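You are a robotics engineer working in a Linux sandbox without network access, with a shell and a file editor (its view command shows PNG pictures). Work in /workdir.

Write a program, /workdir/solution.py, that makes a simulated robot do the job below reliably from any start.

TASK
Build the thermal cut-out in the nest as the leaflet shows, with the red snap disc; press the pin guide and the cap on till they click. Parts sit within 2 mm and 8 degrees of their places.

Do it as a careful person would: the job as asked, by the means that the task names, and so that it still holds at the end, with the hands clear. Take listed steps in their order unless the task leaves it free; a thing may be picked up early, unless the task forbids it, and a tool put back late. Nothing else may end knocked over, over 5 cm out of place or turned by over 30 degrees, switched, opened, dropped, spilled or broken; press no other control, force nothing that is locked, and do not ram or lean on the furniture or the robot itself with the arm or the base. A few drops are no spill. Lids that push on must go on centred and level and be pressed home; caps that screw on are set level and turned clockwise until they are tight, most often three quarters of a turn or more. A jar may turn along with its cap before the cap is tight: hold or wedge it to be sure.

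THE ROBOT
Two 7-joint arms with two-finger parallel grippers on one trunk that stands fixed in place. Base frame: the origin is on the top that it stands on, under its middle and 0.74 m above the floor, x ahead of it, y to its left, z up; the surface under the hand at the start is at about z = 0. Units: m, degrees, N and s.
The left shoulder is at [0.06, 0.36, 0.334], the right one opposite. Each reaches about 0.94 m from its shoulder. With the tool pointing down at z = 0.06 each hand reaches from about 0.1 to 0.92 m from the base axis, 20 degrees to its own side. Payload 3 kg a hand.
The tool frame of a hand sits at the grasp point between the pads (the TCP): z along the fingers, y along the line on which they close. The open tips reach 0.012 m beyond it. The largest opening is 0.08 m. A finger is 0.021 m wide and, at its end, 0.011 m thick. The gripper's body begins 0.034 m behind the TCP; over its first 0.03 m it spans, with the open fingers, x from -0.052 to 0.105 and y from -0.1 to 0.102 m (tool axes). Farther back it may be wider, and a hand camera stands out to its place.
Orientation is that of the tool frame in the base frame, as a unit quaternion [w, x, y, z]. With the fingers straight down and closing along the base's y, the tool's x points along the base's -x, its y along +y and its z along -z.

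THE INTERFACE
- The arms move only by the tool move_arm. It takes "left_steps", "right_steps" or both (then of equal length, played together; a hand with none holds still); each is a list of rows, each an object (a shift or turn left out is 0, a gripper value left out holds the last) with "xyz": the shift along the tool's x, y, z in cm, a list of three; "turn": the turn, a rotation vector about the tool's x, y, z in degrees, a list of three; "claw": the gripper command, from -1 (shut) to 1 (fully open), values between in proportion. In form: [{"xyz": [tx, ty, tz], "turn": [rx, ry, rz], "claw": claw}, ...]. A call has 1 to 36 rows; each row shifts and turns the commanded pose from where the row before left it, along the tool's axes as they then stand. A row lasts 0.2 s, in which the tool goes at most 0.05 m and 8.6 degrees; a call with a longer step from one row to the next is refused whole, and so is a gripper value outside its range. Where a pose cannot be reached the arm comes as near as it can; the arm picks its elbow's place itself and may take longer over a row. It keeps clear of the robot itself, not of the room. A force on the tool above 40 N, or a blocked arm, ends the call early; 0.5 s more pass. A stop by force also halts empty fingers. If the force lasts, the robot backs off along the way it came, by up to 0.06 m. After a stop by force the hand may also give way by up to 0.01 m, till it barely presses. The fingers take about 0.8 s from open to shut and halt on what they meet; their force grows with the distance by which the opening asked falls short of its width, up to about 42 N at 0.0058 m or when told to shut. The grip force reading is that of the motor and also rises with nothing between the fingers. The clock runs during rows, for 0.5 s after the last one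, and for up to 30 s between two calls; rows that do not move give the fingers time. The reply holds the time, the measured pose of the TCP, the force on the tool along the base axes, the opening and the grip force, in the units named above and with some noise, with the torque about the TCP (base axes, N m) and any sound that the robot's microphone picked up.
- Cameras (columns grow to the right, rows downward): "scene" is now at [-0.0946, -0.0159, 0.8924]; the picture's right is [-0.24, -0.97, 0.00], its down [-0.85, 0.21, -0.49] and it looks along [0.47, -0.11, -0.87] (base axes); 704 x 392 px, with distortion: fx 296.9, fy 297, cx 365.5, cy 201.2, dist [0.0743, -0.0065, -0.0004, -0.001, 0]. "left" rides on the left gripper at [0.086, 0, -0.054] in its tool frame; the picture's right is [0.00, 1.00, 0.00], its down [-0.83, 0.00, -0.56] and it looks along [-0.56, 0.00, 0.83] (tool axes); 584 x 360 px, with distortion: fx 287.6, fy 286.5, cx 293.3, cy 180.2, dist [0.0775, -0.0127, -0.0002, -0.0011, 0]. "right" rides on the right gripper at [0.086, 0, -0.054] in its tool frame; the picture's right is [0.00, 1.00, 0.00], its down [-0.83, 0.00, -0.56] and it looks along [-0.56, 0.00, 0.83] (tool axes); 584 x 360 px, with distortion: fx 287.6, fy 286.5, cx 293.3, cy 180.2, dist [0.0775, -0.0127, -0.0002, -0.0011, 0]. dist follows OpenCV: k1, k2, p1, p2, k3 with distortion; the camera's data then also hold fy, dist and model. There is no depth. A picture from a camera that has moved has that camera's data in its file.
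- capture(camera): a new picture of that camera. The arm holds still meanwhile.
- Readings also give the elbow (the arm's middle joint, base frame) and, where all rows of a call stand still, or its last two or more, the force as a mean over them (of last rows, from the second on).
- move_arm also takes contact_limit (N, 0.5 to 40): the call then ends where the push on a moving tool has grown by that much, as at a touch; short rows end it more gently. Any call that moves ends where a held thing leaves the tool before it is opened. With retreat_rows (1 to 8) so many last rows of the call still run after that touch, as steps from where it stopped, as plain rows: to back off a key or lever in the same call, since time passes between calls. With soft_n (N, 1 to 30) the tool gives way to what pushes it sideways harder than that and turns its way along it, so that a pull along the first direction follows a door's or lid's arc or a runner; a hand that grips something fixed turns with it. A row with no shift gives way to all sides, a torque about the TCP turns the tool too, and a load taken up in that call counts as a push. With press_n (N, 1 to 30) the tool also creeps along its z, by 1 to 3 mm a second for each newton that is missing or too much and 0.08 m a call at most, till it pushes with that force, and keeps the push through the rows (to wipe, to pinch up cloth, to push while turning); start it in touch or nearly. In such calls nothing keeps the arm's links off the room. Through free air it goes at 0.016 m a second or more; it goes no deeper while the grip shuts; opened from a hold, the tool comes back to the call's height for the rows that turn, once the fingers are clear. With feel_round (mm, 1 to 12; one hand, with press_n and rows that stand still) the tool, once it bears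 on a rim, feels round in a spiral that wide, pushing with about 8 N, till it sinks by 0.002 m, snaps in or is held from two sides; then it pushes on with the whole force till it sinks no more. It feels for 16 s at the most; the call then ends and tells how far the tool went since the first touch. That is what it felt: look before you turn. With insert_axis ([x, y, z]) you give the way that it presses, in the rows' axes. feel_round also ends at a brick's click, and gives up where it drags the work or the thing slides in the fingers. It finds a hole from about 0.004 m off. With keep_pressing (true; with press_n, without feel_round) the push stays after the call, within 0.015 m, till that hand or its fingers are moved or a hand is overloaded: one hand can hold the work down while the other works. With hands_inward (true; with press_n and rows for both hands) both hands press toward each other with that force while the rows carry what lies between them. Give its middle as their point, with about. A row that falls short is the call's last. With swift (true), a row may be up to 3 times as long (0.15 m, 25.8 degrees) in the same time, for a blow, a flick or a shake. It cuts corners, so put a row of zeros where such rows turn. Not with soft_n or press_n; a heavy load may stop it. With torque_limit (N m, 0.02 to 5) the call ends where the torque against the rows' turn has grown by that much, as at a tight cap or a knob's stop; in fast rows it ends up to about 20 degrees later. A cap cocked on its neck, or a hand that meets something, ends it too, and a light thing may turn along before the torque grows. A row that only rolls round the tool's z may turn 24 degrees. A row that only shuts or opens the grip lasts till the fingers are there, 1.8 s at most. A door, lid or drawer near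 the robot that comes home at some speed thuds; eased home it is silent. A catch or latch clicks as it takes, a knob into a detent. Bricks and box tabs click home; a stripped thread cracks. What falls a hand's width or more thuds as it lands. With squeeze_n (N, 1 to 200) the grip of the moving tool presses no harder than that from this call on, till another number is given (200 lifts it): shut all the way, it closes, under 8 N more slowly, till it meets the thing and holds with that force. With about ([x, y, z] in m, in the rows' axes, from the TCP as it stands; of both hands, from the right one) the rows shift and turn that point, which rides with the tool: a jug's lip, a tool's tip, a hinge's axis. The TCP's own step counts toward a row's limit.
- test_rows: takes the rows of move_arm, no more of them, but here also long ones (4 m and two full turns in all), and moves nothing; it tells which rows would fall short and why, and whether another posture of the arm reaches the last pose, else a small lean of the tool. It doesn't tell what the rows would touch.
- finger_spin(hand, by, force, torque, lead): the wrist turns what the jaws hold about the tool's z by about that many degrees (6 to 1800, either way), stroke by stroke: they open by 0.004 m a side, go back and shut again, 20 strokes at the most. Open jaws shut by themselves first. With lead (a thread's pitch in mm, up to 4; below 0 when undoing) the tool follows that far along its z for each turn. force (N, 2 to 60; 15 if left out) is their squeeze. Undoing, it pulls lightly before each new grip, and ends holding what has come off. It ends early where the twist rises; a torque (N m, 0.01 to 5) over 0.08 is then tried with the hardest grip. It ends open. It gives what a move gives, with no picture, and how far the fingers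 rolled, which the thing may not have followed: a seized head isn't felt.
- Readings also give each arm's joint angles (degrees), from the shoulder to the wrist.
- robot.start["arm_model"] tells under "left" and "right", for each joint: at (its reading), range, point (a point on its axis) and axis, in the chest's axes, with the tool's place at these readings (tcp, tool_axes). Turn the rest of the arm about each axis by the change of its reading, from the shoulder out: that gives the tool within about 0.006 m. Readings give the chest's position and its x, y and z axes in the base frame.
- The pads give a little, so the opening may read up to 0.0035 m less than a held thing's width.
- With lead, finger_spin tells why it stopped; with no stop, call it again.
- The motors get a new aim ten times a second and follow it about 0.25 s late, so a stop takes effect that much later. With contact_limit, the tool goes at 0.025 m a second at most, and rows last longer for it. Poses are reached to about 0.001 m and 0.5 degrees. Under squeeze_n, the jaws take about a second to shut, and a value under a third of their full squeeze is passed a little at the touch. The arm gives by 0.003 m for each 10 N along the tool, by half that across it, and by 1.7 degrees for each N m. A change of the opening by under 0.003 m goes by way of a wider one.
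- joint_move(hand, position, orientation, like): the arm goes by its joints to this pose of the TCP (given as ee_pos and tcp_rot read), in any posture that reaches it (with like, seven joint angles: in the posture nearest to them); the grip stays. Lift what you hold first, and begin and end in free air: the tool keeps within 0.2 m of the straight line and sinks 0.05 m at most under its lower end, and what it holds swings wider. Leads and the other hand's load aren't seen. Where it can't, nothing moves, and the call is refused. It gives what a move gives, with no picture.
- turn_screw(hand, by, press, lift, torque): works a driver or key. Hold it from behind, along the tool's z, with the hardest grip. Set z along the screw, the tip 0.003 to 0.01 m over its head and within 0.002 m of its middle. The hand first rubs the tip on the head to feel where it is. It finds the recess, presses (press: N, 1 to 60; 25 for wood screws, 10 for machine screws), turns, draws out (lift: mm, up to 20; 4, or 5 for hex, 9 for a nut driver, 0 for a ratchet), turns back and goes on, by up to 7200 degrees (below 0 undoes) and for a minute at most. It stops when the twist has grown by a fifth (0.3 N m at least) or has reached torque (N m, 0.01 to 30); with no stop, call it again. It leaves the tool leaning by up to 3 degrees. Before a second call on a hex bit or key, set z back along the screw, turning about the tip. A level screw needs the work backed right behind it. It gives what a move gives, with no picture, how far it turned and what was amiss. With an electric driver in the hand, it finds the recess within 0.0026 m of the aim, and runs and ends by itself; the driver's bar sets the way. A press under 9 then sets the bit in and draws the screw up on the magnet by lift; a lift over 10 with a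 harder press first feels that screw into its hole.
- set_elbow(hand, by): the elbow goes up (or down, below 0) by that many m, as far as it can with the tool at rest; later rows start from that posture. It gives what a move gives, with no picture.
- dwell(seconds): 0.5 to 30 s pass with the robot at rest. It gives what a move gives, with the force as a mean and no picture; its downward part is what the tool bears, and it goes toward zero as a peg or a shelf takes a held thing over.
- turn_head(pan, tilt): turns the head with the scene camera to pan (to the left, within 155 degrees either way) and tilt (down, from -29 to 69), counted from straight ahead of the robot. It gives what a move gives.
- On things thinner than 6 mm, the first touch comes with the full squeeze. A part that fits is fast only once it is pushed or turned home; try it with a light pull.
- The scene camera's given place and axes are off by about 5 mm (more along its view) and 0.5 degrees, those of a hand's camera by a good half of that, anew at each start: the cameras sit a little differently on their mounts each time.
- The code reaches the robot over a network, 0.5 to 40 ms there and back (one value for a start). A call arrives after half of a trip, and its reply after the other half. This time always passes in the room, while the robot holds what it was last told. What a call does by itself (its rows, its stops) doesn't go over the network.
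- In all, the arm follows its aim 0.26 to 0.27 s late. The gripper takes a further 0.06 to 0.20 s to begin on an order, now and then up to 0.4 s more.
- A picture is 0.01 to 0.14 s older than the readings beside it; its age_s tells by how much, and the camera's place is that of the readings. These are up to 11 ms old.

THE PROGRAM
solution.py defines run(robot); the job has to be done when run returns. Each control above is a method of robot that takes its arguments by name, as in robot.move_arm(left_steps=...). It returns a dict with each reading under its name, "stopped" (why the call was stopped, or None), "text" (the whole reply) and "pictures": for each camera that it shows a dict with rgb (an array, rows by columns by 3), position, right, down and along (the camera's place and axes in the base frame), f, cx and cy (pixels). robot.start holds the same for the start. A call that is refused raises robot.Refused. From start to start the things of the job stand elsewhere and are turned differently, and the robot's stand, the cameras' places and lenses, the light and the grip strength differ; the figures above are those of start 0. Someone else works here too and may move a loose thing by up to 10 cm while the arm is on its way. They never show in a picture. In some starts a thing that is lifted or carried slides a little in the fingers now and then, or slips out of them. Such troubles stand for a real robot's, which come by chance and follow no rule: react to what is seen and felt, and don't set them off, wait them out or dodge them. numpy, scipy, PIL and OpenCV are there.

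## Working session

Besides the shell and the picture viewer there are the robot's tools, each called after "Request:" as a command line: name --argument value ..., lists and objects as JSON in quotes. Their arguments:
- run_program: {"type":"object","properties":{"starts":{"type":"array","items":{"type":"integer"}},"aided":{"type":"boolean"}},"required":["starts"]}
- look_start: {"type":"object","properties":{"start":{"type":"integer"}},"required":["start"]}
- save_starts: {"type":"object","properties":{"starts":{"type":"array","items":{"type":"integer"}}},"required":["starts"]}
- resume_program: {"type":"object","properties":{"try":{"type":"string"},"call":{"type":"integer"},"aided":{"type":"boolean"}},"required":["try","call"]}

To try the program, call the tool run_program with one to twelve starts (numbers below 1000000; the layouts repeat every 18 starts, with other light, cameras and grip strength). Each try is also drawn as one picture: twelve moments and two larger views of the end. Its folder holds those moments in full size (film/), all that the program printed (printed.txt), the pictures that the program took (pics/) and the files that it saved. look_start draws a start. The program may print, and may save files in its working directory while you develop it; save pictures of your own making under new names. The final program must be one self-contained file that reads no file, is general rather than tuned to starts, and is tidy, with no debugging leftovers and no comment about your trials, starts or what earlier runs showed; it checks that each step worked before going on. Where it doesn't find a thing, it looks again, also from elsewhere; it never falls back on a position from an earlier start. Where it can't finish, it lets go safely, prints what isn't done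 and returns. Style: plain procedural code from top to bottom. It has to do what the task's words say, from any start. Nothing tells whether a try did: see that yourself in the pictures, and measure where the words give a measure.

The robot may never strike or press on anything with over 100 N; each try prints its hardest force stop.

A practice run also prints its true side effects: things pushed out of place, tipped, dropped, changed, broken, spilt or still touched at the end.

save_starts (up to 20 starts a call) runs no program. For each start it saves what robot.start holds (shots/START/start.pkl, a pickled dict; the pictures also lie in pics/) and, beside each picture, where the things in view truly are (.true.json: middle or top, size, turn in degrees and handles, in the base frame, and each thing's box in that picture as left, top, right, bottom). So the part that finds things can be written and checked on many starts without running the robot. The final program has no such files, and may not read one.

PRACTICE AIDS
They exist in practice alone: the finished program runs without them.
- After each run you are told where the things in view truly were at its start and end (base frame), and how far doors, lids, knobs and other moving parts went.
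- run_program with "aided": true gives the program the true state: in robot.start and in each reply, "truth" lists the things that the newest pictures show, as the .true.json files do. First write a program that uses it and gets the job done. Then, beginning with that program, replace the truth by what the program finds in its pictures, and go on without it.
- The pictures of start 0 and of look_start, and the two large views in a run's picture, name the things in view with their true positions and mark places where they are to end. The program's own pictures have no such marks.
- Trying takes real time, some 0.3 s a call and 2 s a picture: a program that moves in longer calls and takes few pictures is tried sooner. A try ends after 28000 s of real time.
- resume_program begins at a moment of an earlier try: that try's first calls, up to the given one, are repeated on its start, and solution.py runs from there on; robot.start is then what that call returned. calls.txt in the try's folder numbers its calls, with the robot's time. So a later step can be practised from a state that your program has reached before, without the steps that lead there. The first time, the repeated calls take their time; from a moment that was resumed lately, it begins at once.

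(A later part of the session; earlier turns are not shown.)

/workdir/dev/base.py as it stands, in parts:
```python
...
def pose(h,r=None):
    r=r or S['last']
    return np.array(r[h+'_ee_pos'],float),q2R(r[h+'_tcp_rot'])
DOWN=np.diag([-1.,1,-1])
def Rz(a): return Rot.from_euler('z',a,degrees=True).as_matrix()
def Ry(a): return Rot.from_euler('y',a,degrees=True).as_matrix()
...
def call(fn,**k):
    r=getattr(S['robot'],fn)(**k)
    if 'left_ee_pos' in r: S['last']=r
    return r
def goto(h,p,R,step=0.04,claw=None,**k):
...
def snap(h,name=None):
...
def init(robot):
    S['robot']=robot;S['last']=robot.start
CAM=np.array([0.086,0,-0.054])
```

Request:
run_program --starts '[1]' --aided true

```text
start 1: the program ran to its end; ended at 15 s after 22 calls; force stops 0; side effects: none; picture: runs/003_start1/film.png
truly, at the start (base frame, m): ceramic body middle [0.163, 0.058, 0.012], turned 32.0 degrees; terminal block middle [0.19, -0.29, 0.007], turned 15.0 degrees; terminal block middle [0.354, -0.091, 0.007], turned 28.0 degrees; contact bridge middle [0.035, -0.132, 0.007], turned 171.0 degrees; red snap disc middle [0.262, 0.148, 0.004], turned -115.0 degrees; pin guide middle [0.352, 0.097, 0.006], turned 46.0 degrees; sensing cap middle [0.268, -0.107, 0.006], turned -77.0 degrees; leaflet middle [0.549, 0.001, 0.133], turned -94.0 degrees; thumb nut middle [0.39, 0.41, 0.008], turned 90.0 degrees; brass spacer middle [0.39, 0.48, 0.006], turned -90.0 degrees; blue snap disc middle [0.37, -0.03, 0.004], turned 90.0 degrees; thumb nut middle [0.33, 0.41, 0.008], turned 90.0 degrees; ceramic stand-off middle [0.39, 0.545, 0.01], turned -90.0 degrees; brass spacer middle [0.33, 0.48, 0.006], turned -90.0 degrees; cartridge heater middle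 [0.258, 0.408, 0.03], turned -90.0 degrees; dial thermometer middle [0.258, 0.47, 0.041], turned -90.0 degrees
truly, at the end (base frame, m): ceramic body middle [0.163, 0.058, 0.012], turned 32.0 degrees; contact bridge middle [0.035, -0.132, 0.007], turned 171.0 degrees; red snap disc middle [0.262, 0.148, 0.004], turned -115.0 degrees; leaflet middle [0.549, 0.001, 0.133], turned -94.0 degrees; thumb nut middle [0.39, 0.41, 0.008], turned 90.0 degrees; thumb nut middle [0.33, 0.41, 0.008], turned 90.0 degrees; dial thermometer middle [0.258, 0.47, 0.041], turned -90.0 degrees; brass spacer middle [0.39, 0.48, 0.006], turned -90.0 degrees; cartridge heater middle [0.258, 0.408, 0.03], turned -90.0 degrees; brass spacer middle [0.33, 0.48, 0.006], turned -90.0 degrees; ceramic stand-off middle [0.39, 0.545, 0.01], turned -90.0 degrees; ceramic stand-off middle [0.33, 0.545, 0.01], turned -90.0 degrees; cartridge heater middle [0.258, 0.532, 0.03], turned -90.0 degrees; leaflet middle [0.574, 0.72, 0.133], turned -90.0 degrees

right_elbow: [-0.037, -0.3586, 0.6454]
right joints allow a turn about the tool's z of: [130.0, -290.0]
chest position: [-0.0001, -0.0, 0.3339]
chest axes: [[1.0, -0.0001, 0.0], [0.0001, 1.0, 0.0], [0.0, 0.0, 1.0]]
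head pan, tilt: [-1.3, 64.1]
dict_keys(['stopped', 'text', 'time_s', 'left_ee_pos', 'left_tcp_rot', 'left_wrist_force', 'left_ft_torque', 'left_opening', 'left_grip_force', 'left_joint angles', 'left_elbow', 'right_ee_pos', 'right_tcp_rot', 'right_wrist_force', 'right_ft_torque', 'right_opening', 'right_grip_force', 'right_joint angles', 'right_elbow', "right joints allow a turn about the tool's z of", 'chest position', 'chest axes', 'head pan, tilt', 'truth', 'pictures']) dict_keys([])
goto left [0.45 0.4  0.35] err mm [-0.7  0.5  1.2] deg [-0.1146 -0.2292  0.    ] stop None t 2.9 q [-1.5, -28.7, -4.1, 144.4, -2.0, 64.0, -4.2]
goto right [ 0.4633 -0.14    0.2532] err mm [-1.5802 -1.1     0.0666] deg [ 0.2185 -0.0224  0.0689] stop None t 4.5 q [-16.5, -23.1, 47.9, 161.0, -16.7, 4.9, 49.8]
goto right [ 0.4633 -0.045   0.2532] err mm [-0.8802 -0.3     1.5666] deg [-0.2876 -0.1662  0.1497] stop None t 5.7 q [-30.4, -20.9, 71.1, 149.3, -19.4, 12.2, 62.1]
goto right [0.4633 0.045  0.2532] err mm [ 1.0198  0.     -0.9334] deg [ 0.0689  0.4492 -0.2186] stop None t 6.9 q [-51.5, -20.8, 98.5, 135.8, -18.3, 19.3, 68.2]
goto right [0.4633 0.14   0.2532] err mm [-2.1802  1.     -0.2334] deg [ 0.0689 -0.0224 -0.2185] stop None t 8.0 q [-65.3, -29.3, 117.0, 120.1, -8.7, 26.8, 66.9]
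goto right [0.4396 0.14   0.1882] err mm [ 2.5798  0.6    -1.2334] deg [ 0.0404 -0.1662  0.2531] stop None t 9.0 q [-67.9, -34.8, 122.5, 123.4, -7.5, 19.3, 70.7]
goto right [0.4396 0.045  0.1882] err mm [-0.2202 -0.4     0.5666] deg [-0.0345 -0.0569  0.1094] stop None t 10.1 q [-57.0, -28.8, 108.1, 140.2, -11.6, 10.3, 69.3]
goto right [ 0.4396 -0.045   0.1882] err mm [ 0.0798 -1.9     0.0666] deg [ 0.0345 -0.0569 -0.1094] stop None t 11.3 q [-47.4, -26.2, 92.4, 153.5, -14.3, 1.4, 65.2]
goto right [ 0.4396 -0.14    0.1882] err mm [-1.3202 -0.5    -0.4334] deg [ 0.0345 -0.0569 -0.1094] stop None t 12.4 q [-41.0, -24.6, 76.1, 164.9, -16.9, -7.5, 57.5]
goto right [ 0.4196 -0.1     0.1332] err mm [ 0.0998 -0.9    -1.0334] deg [-0.1093  0.3056 -0.0345] stop None t 13.5 q [-58.8, -30.8, 103.0, 161.7, -13.4, -12.8, 66.2]
goto right [0.4196 0.1    0.1332] err mm [-0.7002  1.6     2.6666] deg [-0.0404 -0.1662 -0.2531] stop None t 15.2 q [-66.4, -36.6, 122.9, 132.1, -10.7, 10.8, 77.1]
taken
```

```bash
cd /workdir; ls runs/003_start1 runs/003_start1/pics; cat > dev/mont.py <<'E'
import sys,cv2,numpy as np,glob
# usage: mont.py out cols scale rot files...
out,cols,sc,rot=sys.argv[1],int(sys.argv[2]),float(sys.argv[3]),int(sys.argv[4])
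ims=[]
for f in sys.argv[5:]:
    im=cv2.imread(f)
    if rot: im=im[::-1,::-1].copy()
    im=cv2.resize(im,None,fx=sc,fy=sc,interpolation=cv2.INTER_CUBIC if sc>1 else cv2.INTER_AREA)
    cv2.putText(im,f.split('/')[-1][:-4],(3,14),0,0.5,(0,255,255),1)
    ims.append(im)
H=max(i.shape[0] for i in ims);W=max(i.shape[1] for i in ims)
ims=[cv2.copyMakeBorder(i,0,H-i.shape[0],0,W-i.shape[1],0) for i in ims]
while len(ims)%cols: ims.append(ims[0]*0)
cv2.imwrite(out,np.vstack([np.hstack(ims[i:i+cols]) for i in range(0,len(ims),cols)]))
E
F=($(ls runs/003_start1/pics/*right.png)); echo ${F[@]}; cat runs/003_start1/calls.txt | head -30
```

```text
runs/003_start1:
calls.txt
film
film.png
pics
printed.txt
solution.py

runs/003_start1/pics:
000_left.json
000_left.png
000_right.json
000_right.png
000_scene.json
000_scene.png
004_right.json
004_right.png
007_right.json
007_right.png
009_right.json
009_right.png
011_right.json
011_right.png
013_right.json
013_right.png
015_right.json
015_right.png
018_right.json
018_right.png
020_right.json
020_right.png
022_right.json
022_right.png
024_right.json
024_right.png
runs/003_start1/pics/000_right.png runs/003_start1/pics/004_right.png runs/003_start1/pics/007_right.png runs/003_start1/pics/009_right.png runs/003_start1/pics/011_right.png runs/003_start1/pics/013_right.png runs/003_start1/pics/015_right.png runs/003_start1/pics/018_right.png runs/003_start1/pics/020_right.png runs/003_start1/pics/022_right.png runs/003_start1/pics/024_right.png
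1 1.4 s move_arm
2 2.9 s move_arm
3 4.5 s move_arm
4 4.5 s capture
5 5.7 s move_arm
6 5.7 s capture
7 6.9 s move_arm
8 6.9 s capture
9 8.0 s move_arm
10 8.0 s capture
11 9.0 s move_arm
12 9.0 s capture
13 10.1 s move_arm
14 10.1 s capture
15 11.3 s move_arm
16 11.3 s capture
17 12.4 s move_arm
18 12.4 s capture
19 13.5 s move_arm
20 13.5 s capture
21 15.2 s move_arm
22 15.2 s capture
```

```bash
cd /workdir; P=runs/003_start1/pics; python3 dev/mont.py m1.png 2 1.4 1 $P/011_right.png $P/007_right.png $P/013_right.png $P/015_right.png;  python3 dev/mont.py m2.png 2 1.4 1 $P/004_right.png $P/018_right.png $P/024_right.png $P/022_right.png
```

```text
(no output)
```

View /workdir/m1.png

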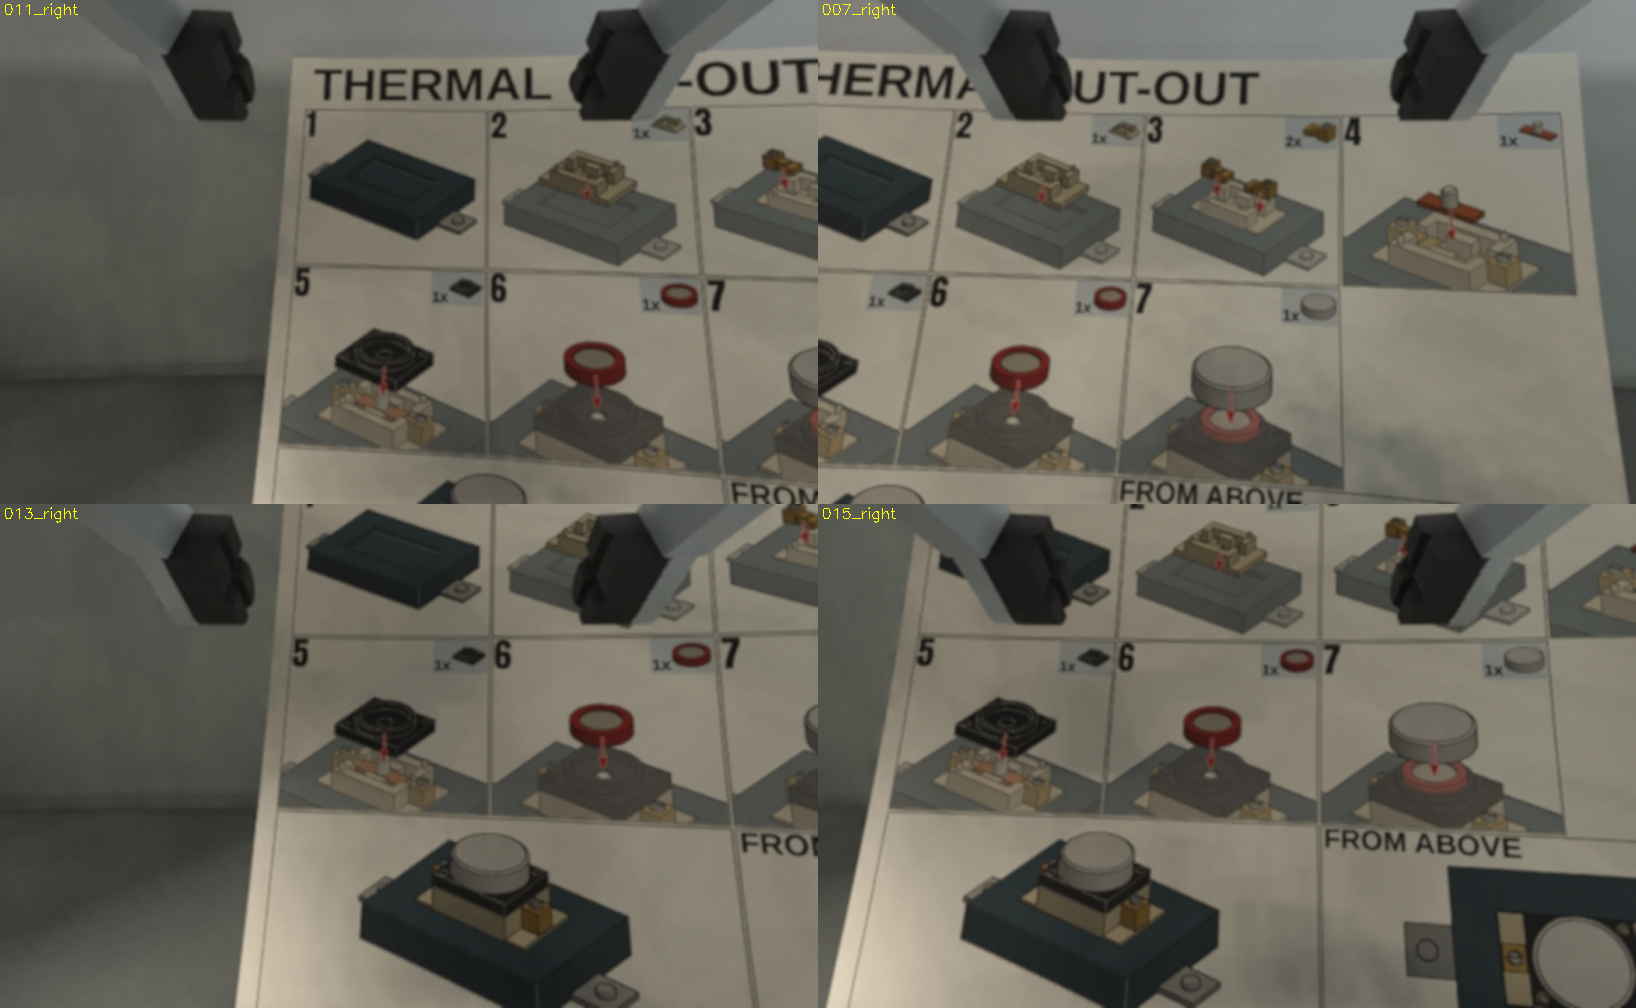

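View /workdir/m2.png

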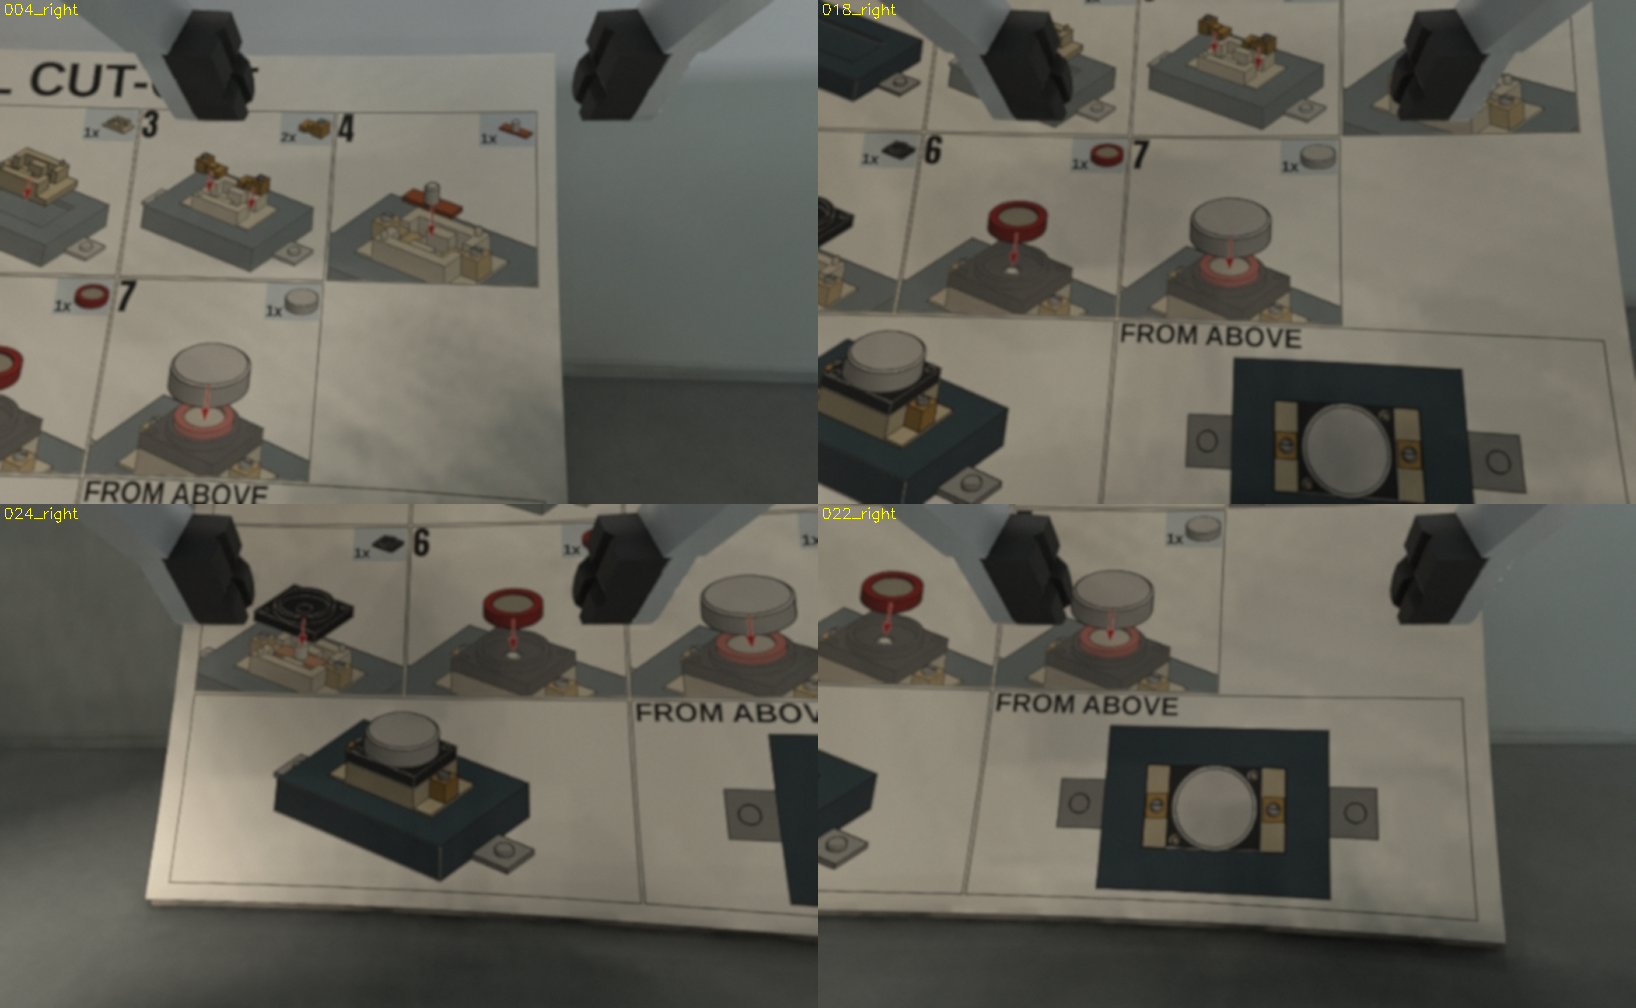

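```bash
cd /workdir; cat > dev/e2.py <<'E'
def settle(h,p,R):
    goto(h,p,R)
    call('dwell',seconds=0.5)
def view(h,target,yaw,tilt,dist,name,up=0.0):
    R=Rz(yaw)@Ry(tilt)@DOWN
    along=R@Ry(-up)@np.array([-0.563,0,0.8265])
    c=np.array(target)-along*dist
    p=c-R@CAM
    p[2]=max(p[2],0.05)
    p0,R0=pose(h)
    if np.linalg.norm(p-p0)>0.05 and p0[2]<0.1:
        goto(h,p0+[0,0,0.04],R0)
    settle(h,p,R)
    snap(h,name)
def run(robot):
    init(robot)
    h='right'
    goto('left',[0.45,0.4,0.35],DOWN)
    goto(h,[0.35,-0.2,0.25],DOWN)
    T={'body':[0.28,0.079,0.012],'nest':[0.30,-0.15,0.02],'term':[0.367,-0.186,0.007],'bridge':[0.222,-0.082,0.007],'red':[0.43,-0.005,0.004],'cap':[0.448,-0.07,0.006],'guide':[0.431,-0.342,0.006]}
    yaws={'body':(-17,28,73,118),'nest':(0,90),'term':(-32,13,58),'bridge':(8,53,98),'red':(0,),'cap':(0,),'guide':(-6,39)}
    for k,t in T.items():
        for y in yaws[k]:
            view(h,t,y,0,0.115 if k!='nest' else 0.15,f'{k}_{y}_a',up=-15)
        y=yaws[k][0]
        view(h,t,y,34,0.14 if k!='nest' else 0.16,f'{k}_{y}_top')
        if k in('body',):
            for y in (-17,73):
                view(h,t,y,-25,0.09,f'{k}_{y}_side',up=0)
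        goto(h,pose(h)[0]+[0,0,0.05],DOWN)
E
cat dev/base.py dev/e2.py > solution.py
```

```text
(no output)
```

Request:
run_program --starts '[0]' --aided true

```text
start 0: the program ran to its end; ended at 98 s after 87 calls; force stops 0; side effects: none; picture: runs/004_start0/film.png
truly, at the start (base frame, m): ceramic body middle [0.28, 0.079, 0.012], turned -107.0 degrees; terminal block middle [0.367, -0.186, 0.007], turned 148.0 degrees; terminal block middle [0.184, -0.17, 0.007], turned -118.0 degrees; contact bridge middle [0.222, -0.082, 0.007], turned -82.0 degrees; red snap disc middle [0.43, -0.005, 0.004], turned 122.0 degrees; pin guide middle [0.431, -0.342, 0.006], turned 84.0 degrees; sensing cap middle [0.448, -0.07, 0.006], turned 169.0 degrees; leaflet middle [0.622, -0.176, 0.133], turned -88.0 degrees; blue snap disc middle [0.42, -0.18, 0.004], turned 90.0 degrees; thumb nut middle [0.44, 0.26, 0.008], turned 90.0 degrees; thumb nut middle [0.38, 0.26, 0.008], turned 90.0 degrees; brass spacer middle [0.44, 0.33, 0.006], turned -90.0 degrees; cartridge heater middle [0.308, 0.258, 0.03], turned -90.0 degrees; dial thermometer middle [0.308, 0.32, 0.041], turned -90.0 degrees; brass spacer middle [0.38, 0.33, 0.006], turned -90.0 degrees; ceramic stand-off middle [0.44, 0.395, 0.01], turned -90.0 degrees
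truly, at the end (base frame, m): ceramic body middle [0.28, 0.079, 0.012], turned -107.0 degrees; terminal block middle [0.367, -0.186, 0.007], turned 148.0 degrees; terminal block middle [0.184, -0.17, 0.007], turned -118.0 degrees; contact bridge middle [0.222, -0.082, 0.007], turned -82.0 degrees; red snap disc middle [0.43, -0.005, 0.004], turned 122.0 degrees; pin guide middle [0.431, -0.342, 0.006], turned 84.0 degrees; sensing cap middle [0.448, -0.07, 0.006], turned 169.0 degrees; blue snap disc middle [0.42, -0.18, 0.004], turned 90.0 degrees; leaflet middle [0.631, -0.176, 0.133], turned -90.0 degrees; dial thermometer middle [0.308, 0.32, 0.041], turned -90.0 degrees; ceramic stand-off middle [0.44, 0.395, 0.01], turned -90.0 degrees; ceramic stand-off middle [0.38, 0.395, 0.01], turned -90.0 degrees; cartridge heater middle [0.308, 0.382, 0.03], turned -90.0 degrees; brass spacer middle [0.44, 0.33, 0.006], turned -90.0 degrees; finger guard middle [0.44, 0.57, 0.036], turned -90.0 degrees; brass spacer middle [0.38, 0.33, 0.006], turned -90.0 degrees
0.4339] deg [-0.1223  0.1063 -0.0899] stop None t 60.4 q [17.9, 9.6, 28.9, 162.2, -26.4, 10.5, 64.6]
goto right [ 0.2509 -0.0436  0.0616] err mm [-0.824   1.2166  0.1339] deg [-0.3075 -0.1533  0.335 ] stop None t 63.2 q [14.7, 13.0, 36.1, 158.3, -35.4, 13.8, 31.5]
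goto right [ 0.2153 -0.0344  0.0616] err mm [-0.4112 -0.3935  0.0339] deg [-0.1504 -0.173   0.2752] stop None t 66.0 q [7.7, 14.9, 46.1, 158.9, -46.0, 15.3, -0.5]
goto right [ 0.2151 -0.0348  0.1014] err mm [0.5 0.  0.4] deg [-0.0113  0.1616 -0.0002] stop None t 68.6 q [-13.3, -2.6, 79.8, 163.0, 8.3, 17.7, -39.3]
goto right [ 0.2621 -0.0764  0.0541] err mm [ 0.5335  0.169  -0.1449] deg [ 0.0852  0.1523 -0.2366] stop None t 71.5 q [-3.5, 24.3, 45.5, 146.6, 3.3, 44.4, 32.9]
goto right [ 0.2626 -0.0761  0.1041] err mm [ 0.  -0.5  0.2] deg [-0.1146 -0.4584 -0.3438] stop None t 74.1 q [0.8, -4.6, 57.0, 165.4, 11.6, 17.3, 47.1]
goto right [ 0.4781 -0.005   0.0586] err mm [-0.4612  0.     -1.4661] deg [-0.1146  0.3438  0.    ] stop None t 76.1 q [6.8, 33.0, 31.1, 124.8, -33.1, 30.7, 63.0]
goto right [ 0.4705 -0.005   0.0511] err mm [-0.5603  0.8     0.2551] deg [-0.2282 -0.1736  0.4291] stop None t 78.7 q [-2.3, 49.5, 41.4, 104.2, -12.7, 65.4, 43.8]
goto right [ 0.4701 -0.0043  0.1012] err mm [ 0.7 -0.6 -0.9] deg [ 0.      0.3438 -0.3438] stop None t 81.3 q [2.8, 26.8, 36.4, 127.3, -28.3, 34.0, 60.6]
goto right [ 0.4961 -0.07    0.0606] err mm [0.0388 0.8    0.1339] deg [ 0.     -0.2292  0.3438] stop None t 82.5 q [-1.6, 29.8, 32.0, 130.0, -34.1, 28.2, 57.2]
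goto right [ 0.4885 -0.07    0.0531] err mm [-0.5603  0.6     1.8551] deg [ 0.5051 -0.064   0.0851] stop None t 85.1 q [-9.6, 46.2, 41.4, 108.9, -13.3, 65.5, 38.5]
goto right [ 0.4879 -0.0696  0.1046] err mm [ 0.5 -1.3 -0.5] deg [-0.2292  0.3438 -0.3438] stop None t 87.7 q [-6.6, 23.1, 38.4, 132.7, -27.1, 32.2, 53.4]
goto right [ 0.4788 -0.347   0.0606] err mm [ 1.602   0.9238 -2.1661] deg [0.3552 0.2108 0.0407] stop None t 89.8 q [-32.9, 17.7, 28.7, 149.9, -29.3, 16.6, 28.9]
goto right [ 0.4684 -0.3118  0.0606] err mm [-0.8506 -0.5459  1.3339] deg [-0.0315 -0.2544 -0.2089] stop None t 92.6 q [-39.4, 18.3, 38.1, 151.1, -39.3, 17.8, -3.7]
goto right [ 0.4712 -0.3462  0.0531] err mm [0.3614 0.7293 0.0551] deg [-0.2108  0.1237  0.1936] stop None t 95.6 q [-35.3, 31.4, 34.8, 127.8, -15.7, 61.7, 18.5]
goto right [ 0.4715 -0.3454  0.103 ] err mm [-0.7 -0.8  0.1] deg [-0.2292 -0.2292  0.    ] stop None t 98.5 q [-42.2, 7.3, 41.3, 154.0, -14.3, 20.9, 12.2]
```

```bash
cd /workdir; ls runs/004_start0; cat > dev/crop.py <<'E'
import sys,cv2,numpy as np,pickle
def proj(pic,P):
    P=np.atleast_2d(P)-pic['position']
    x=P@pic['right']/(P@pic['along']);y=P@pic['down']/(P@pic['along'])
    k1,k2,p1,p2,k3=pic['dist'];r2=x*x+y*y;g=1+k1*r2+k2*r2*r2
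    return np.c_[pic['f']*(x*g+2*p1*x*y+p2*(r2+2*x*x))+pic['cx'],pic['fy']*(y*g+p1*(r2+2*y*y)+2*p2*x*y)+pic['cy']]
if __name__=='__main__':
    T={'body':[0.28,0.079,0.012],'nest':[0.30,-0.15,0.02],'term':[0.367,-0.186,0.007],'bridge':[0.222,-0.082,0.007],'red':[0.43,-0.005,0.004],'cap':[0.448,-0.07,0.006],'guide':[0.431,-0.342,0.006]}
    out,cols,w,h,sc=sys.argv[1],int(sys.argv[2]),int(sys.argv[3]),int(sys.argv[4]),float(sys.argv[5])
    ims=[]
    for f in sys.argv[6:]:
        pic=pickle.load(open(f,'rb'));n=f.split('/')[-1]
        u=proj(pic,np.array(T[n.split('_')[0]]))[0]
        im=cv2.getRectSubPix(pic['rgb'][:,:,::-1].copy(),(w,h),(int(u[0])+.5,int(u[1])+.5))[::-1,::-1].copy()
        im=(255*(im/255.)**0.7).astype(np.uint8)
        im=cv2.resize(im,None,fx=sc,fy=sc,interpolation=cv2.INTER_CUBIC)
        cv2.putText(im,n,(3,14),0,0.5,(0,255,255),1);ims.append(im)
    while len(ims)%cols: ims.append(ims[0]*0)
    cv2.imwrite(out,np.vstack([np.hstack(ims[i:i+cols]) for i in range(0,len(ims),cols)]))
E
D=runs/004_start0; python3 dev/crop.py m1.png 3 220 180 2.6 $(find $D -name 'body*.pkl'|sort)
```

```text
body_-17_a.pkl
body_-17_side.pkl
body_-17_top.pkl
body_118_a.pkl
body_28_a.pkl
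body_73_a.pkl
body_73_side.pkl
bridge_53_a.pkl
bridge_8_a.pkl
bridge_8_top.pkl
bridge_98_a.pkl
calls.txt
cap_0_a.pkl
cap_0_top.pkl
film
film.png
guide_-6_a.pkl
guide_-6_top.pkl
guide_39_a.pkl
nest_0_a.pkl
nest_0_top.pkl
nest_90_a.pkl
pics
printed.txt
red_0_a.pkl
red_0_top.pkl
solution.py
term_-32_a.pkl
term_-32_top.pkl
term_13_a.pkl
term_58_a.pkl
```

View /workdir/m1.png

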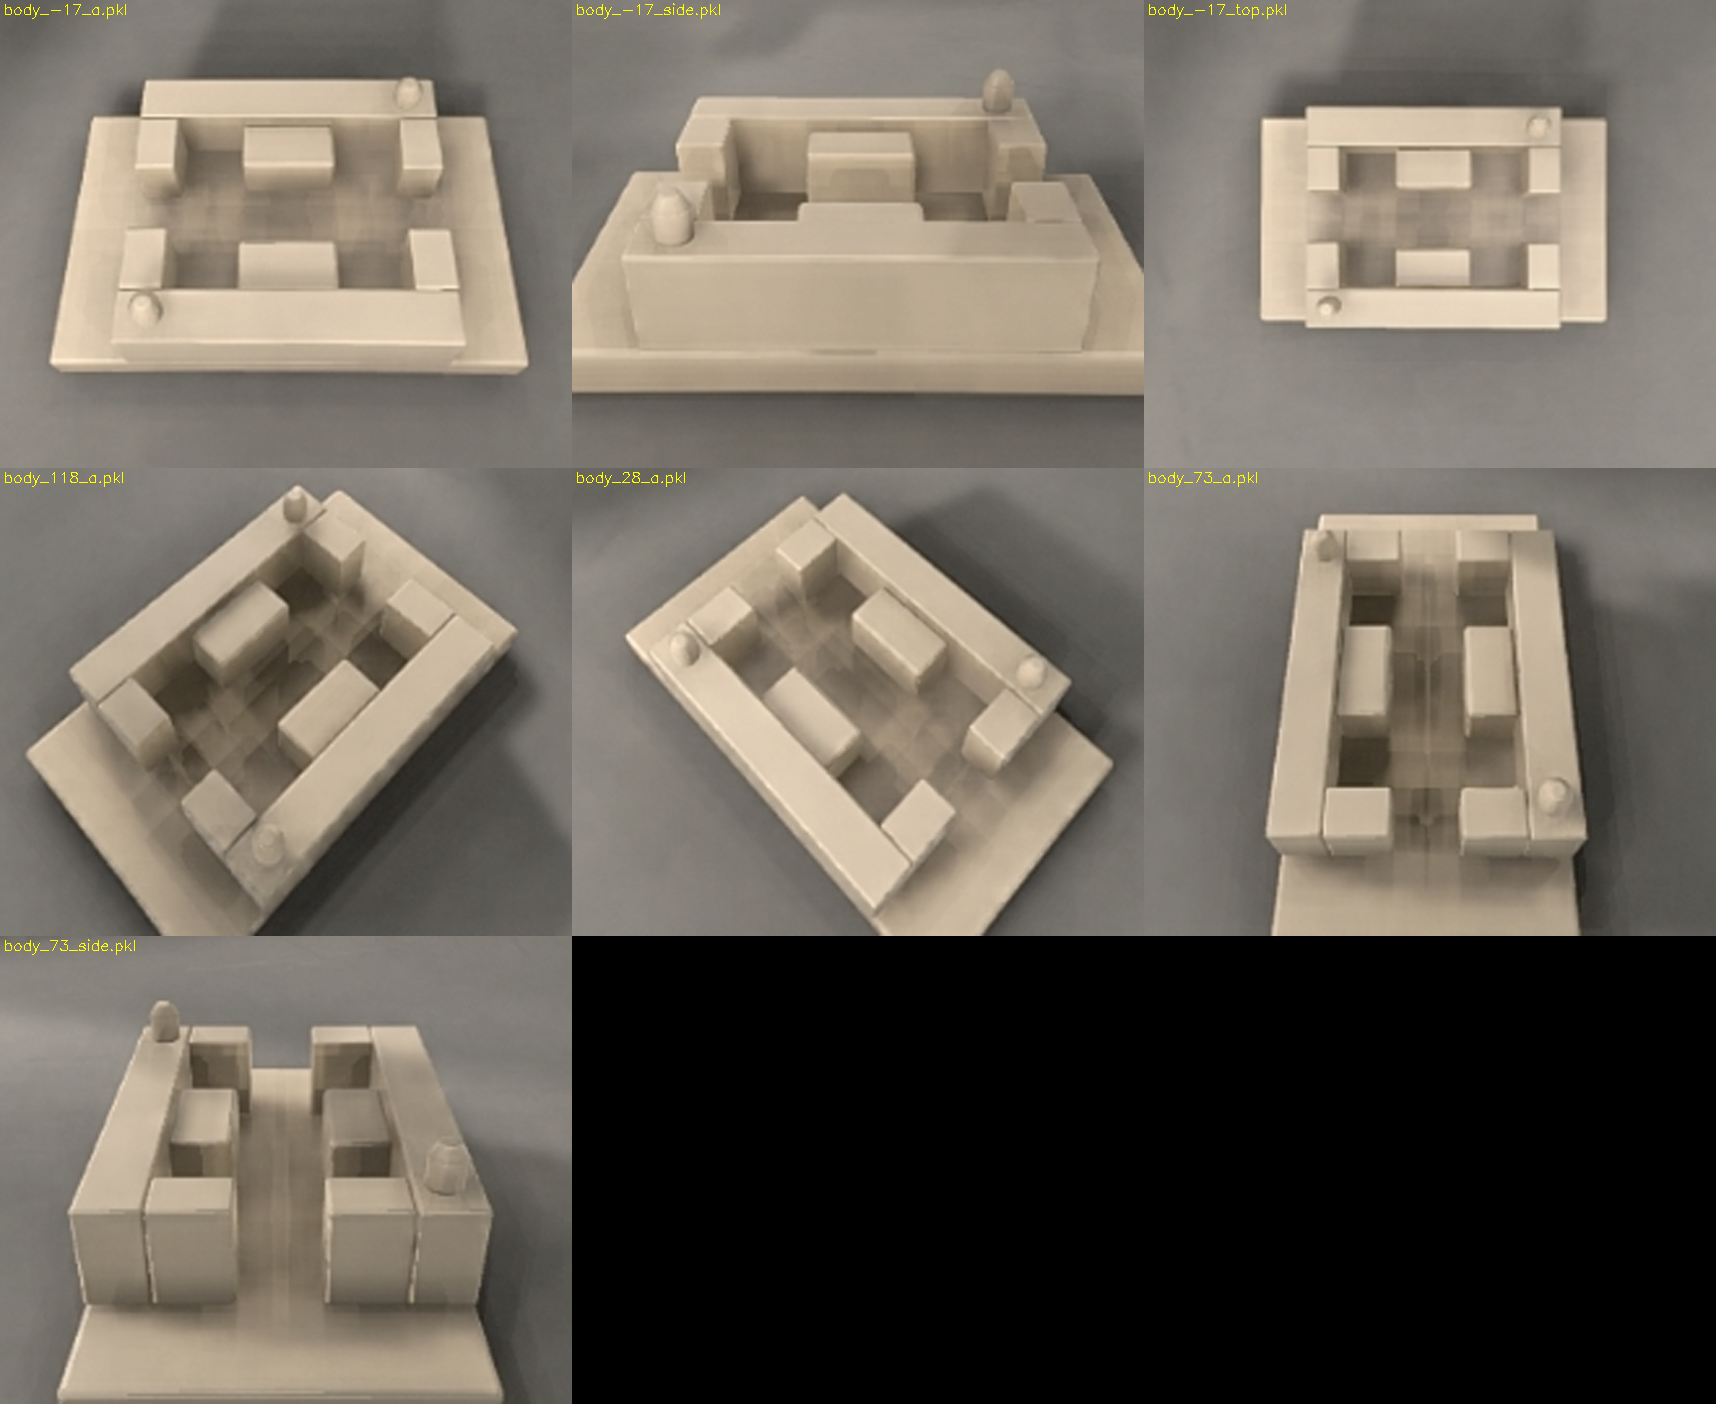

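```bash
cd /workdir; D=runs/004_start0; python3 dev/crop.py m1.png 4 100 90 4 $(find $D -name 'term*.pkl'|sort) $(find $D -name 'bridge*.pkl'|sort);  python3 dev/crop.py m2.png 4 160 140 2.5 $(find $D -name 'guide*.pkl'|sort) $(find $D -name 'red*.pkl'|sort) $(find $D -name 'cap*.pkl'|sort); python3 dev/crop.py m3.png 3 360 300 1.5 $(find $D -name 'nest*.pkl'|sort)
```

```text
(no output)
```

View /workdir/m1.png

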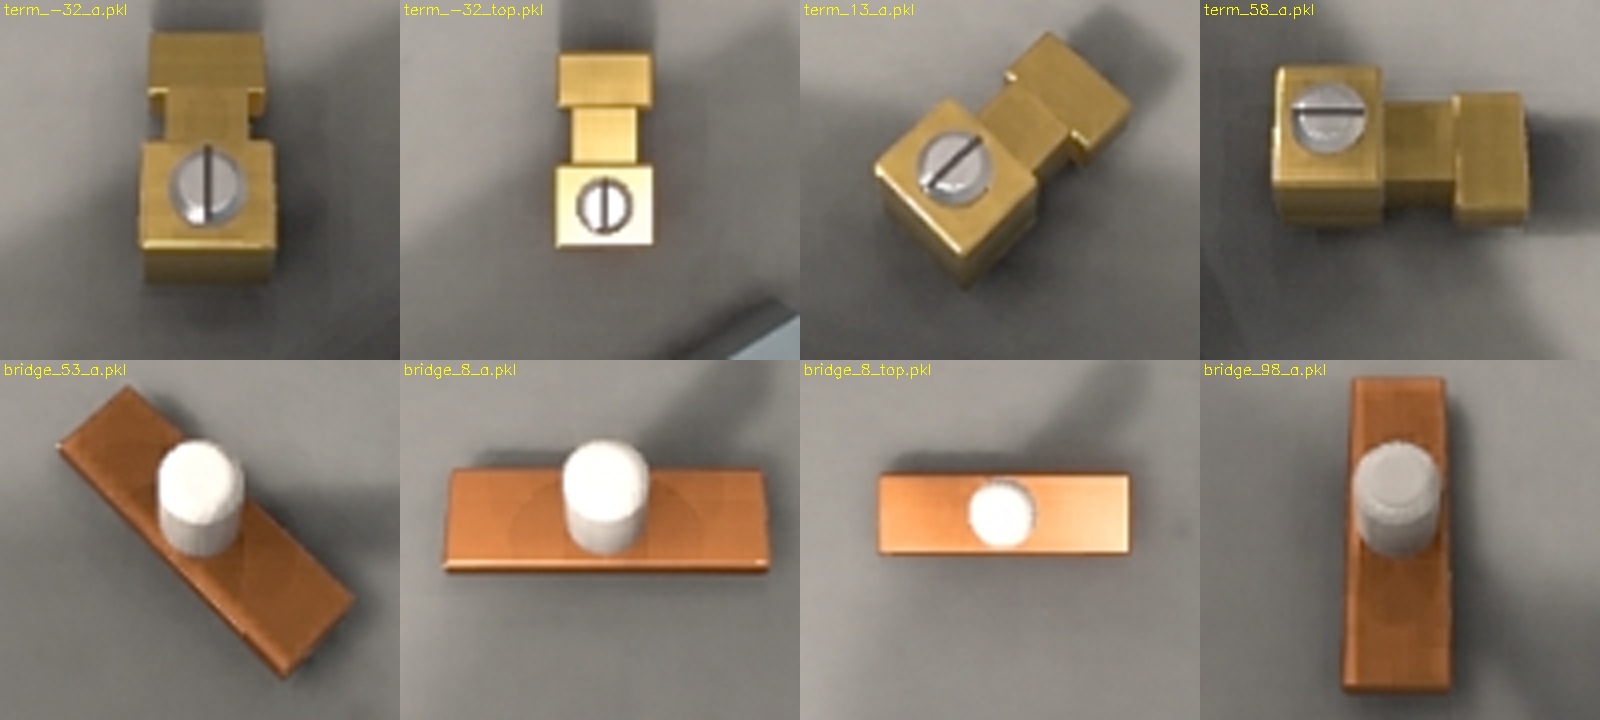

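View /workdir/m2.png

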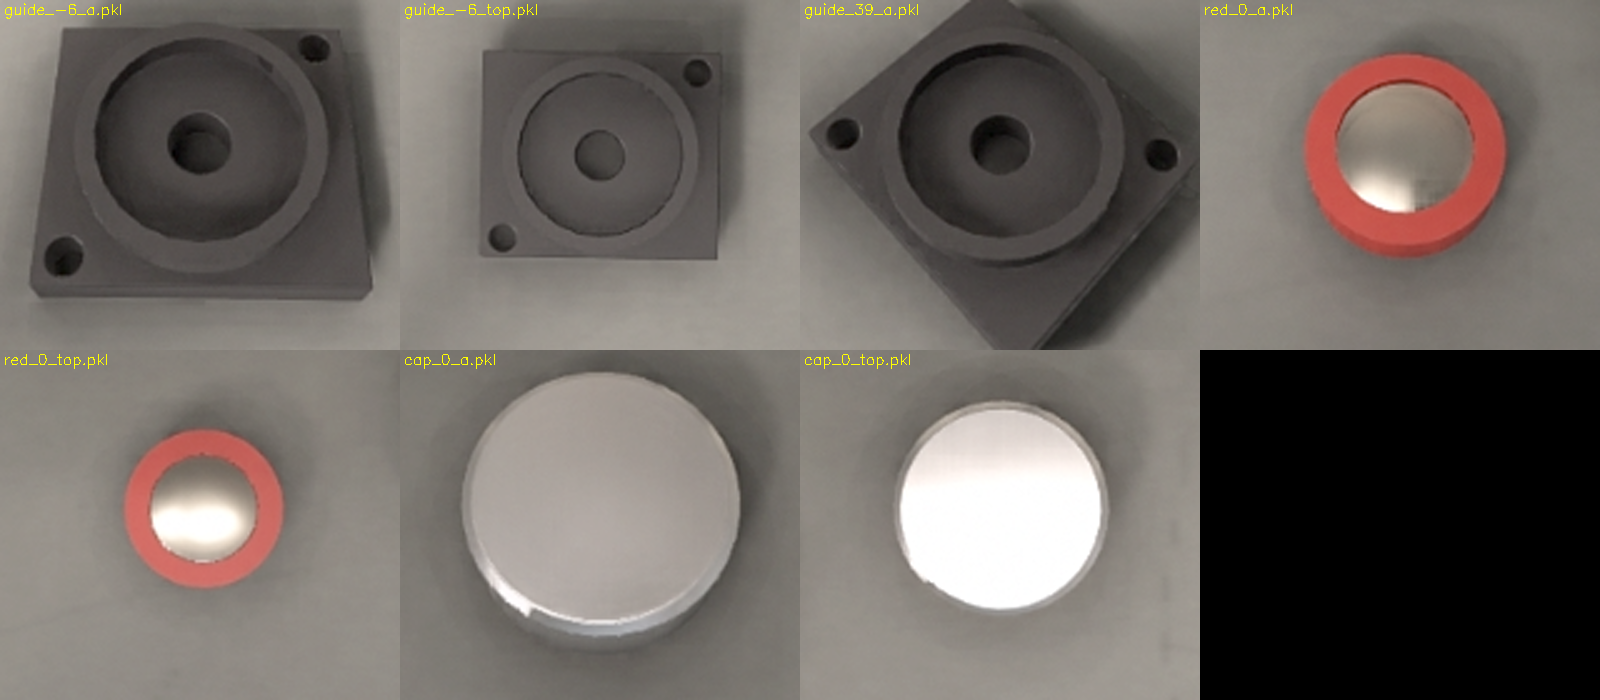

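View /workdir/m3.png

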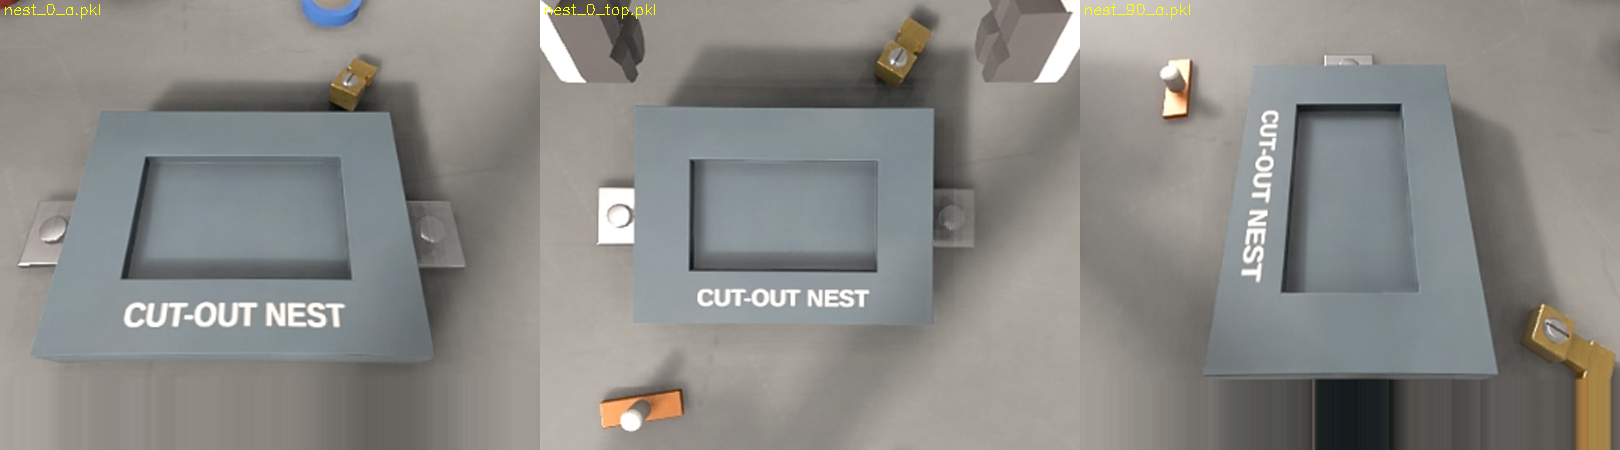

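```bash
cd /workdir; ls runs/004_start0/film; python3 -c "
import cv2,pickle,numpy as np
ims=[]
for s in range(6,18):
    d=pickle.load(open(f'shots/{s}/start.pkl','rb'));im=d['pictures']['scene']['rgb'][60:370,130:570,::-1].copy();cv2.putText(im,str(s),(3,14),0,0.5,(0,255,255),1);ims.append(im)
cv2.imwrite('m1.png',np.vstack([np.hstack(ims[i:i+4]) for i in range(0,12,4)]))
"
```

```text
00_0s.png
01_12s.png
02_21s.png
03_34s.png
04_39s.png
05_49s.png
06_56s.png
07_67s.png
08_73s.png
09_85s.png
10_91s.png
11_98s.png
```

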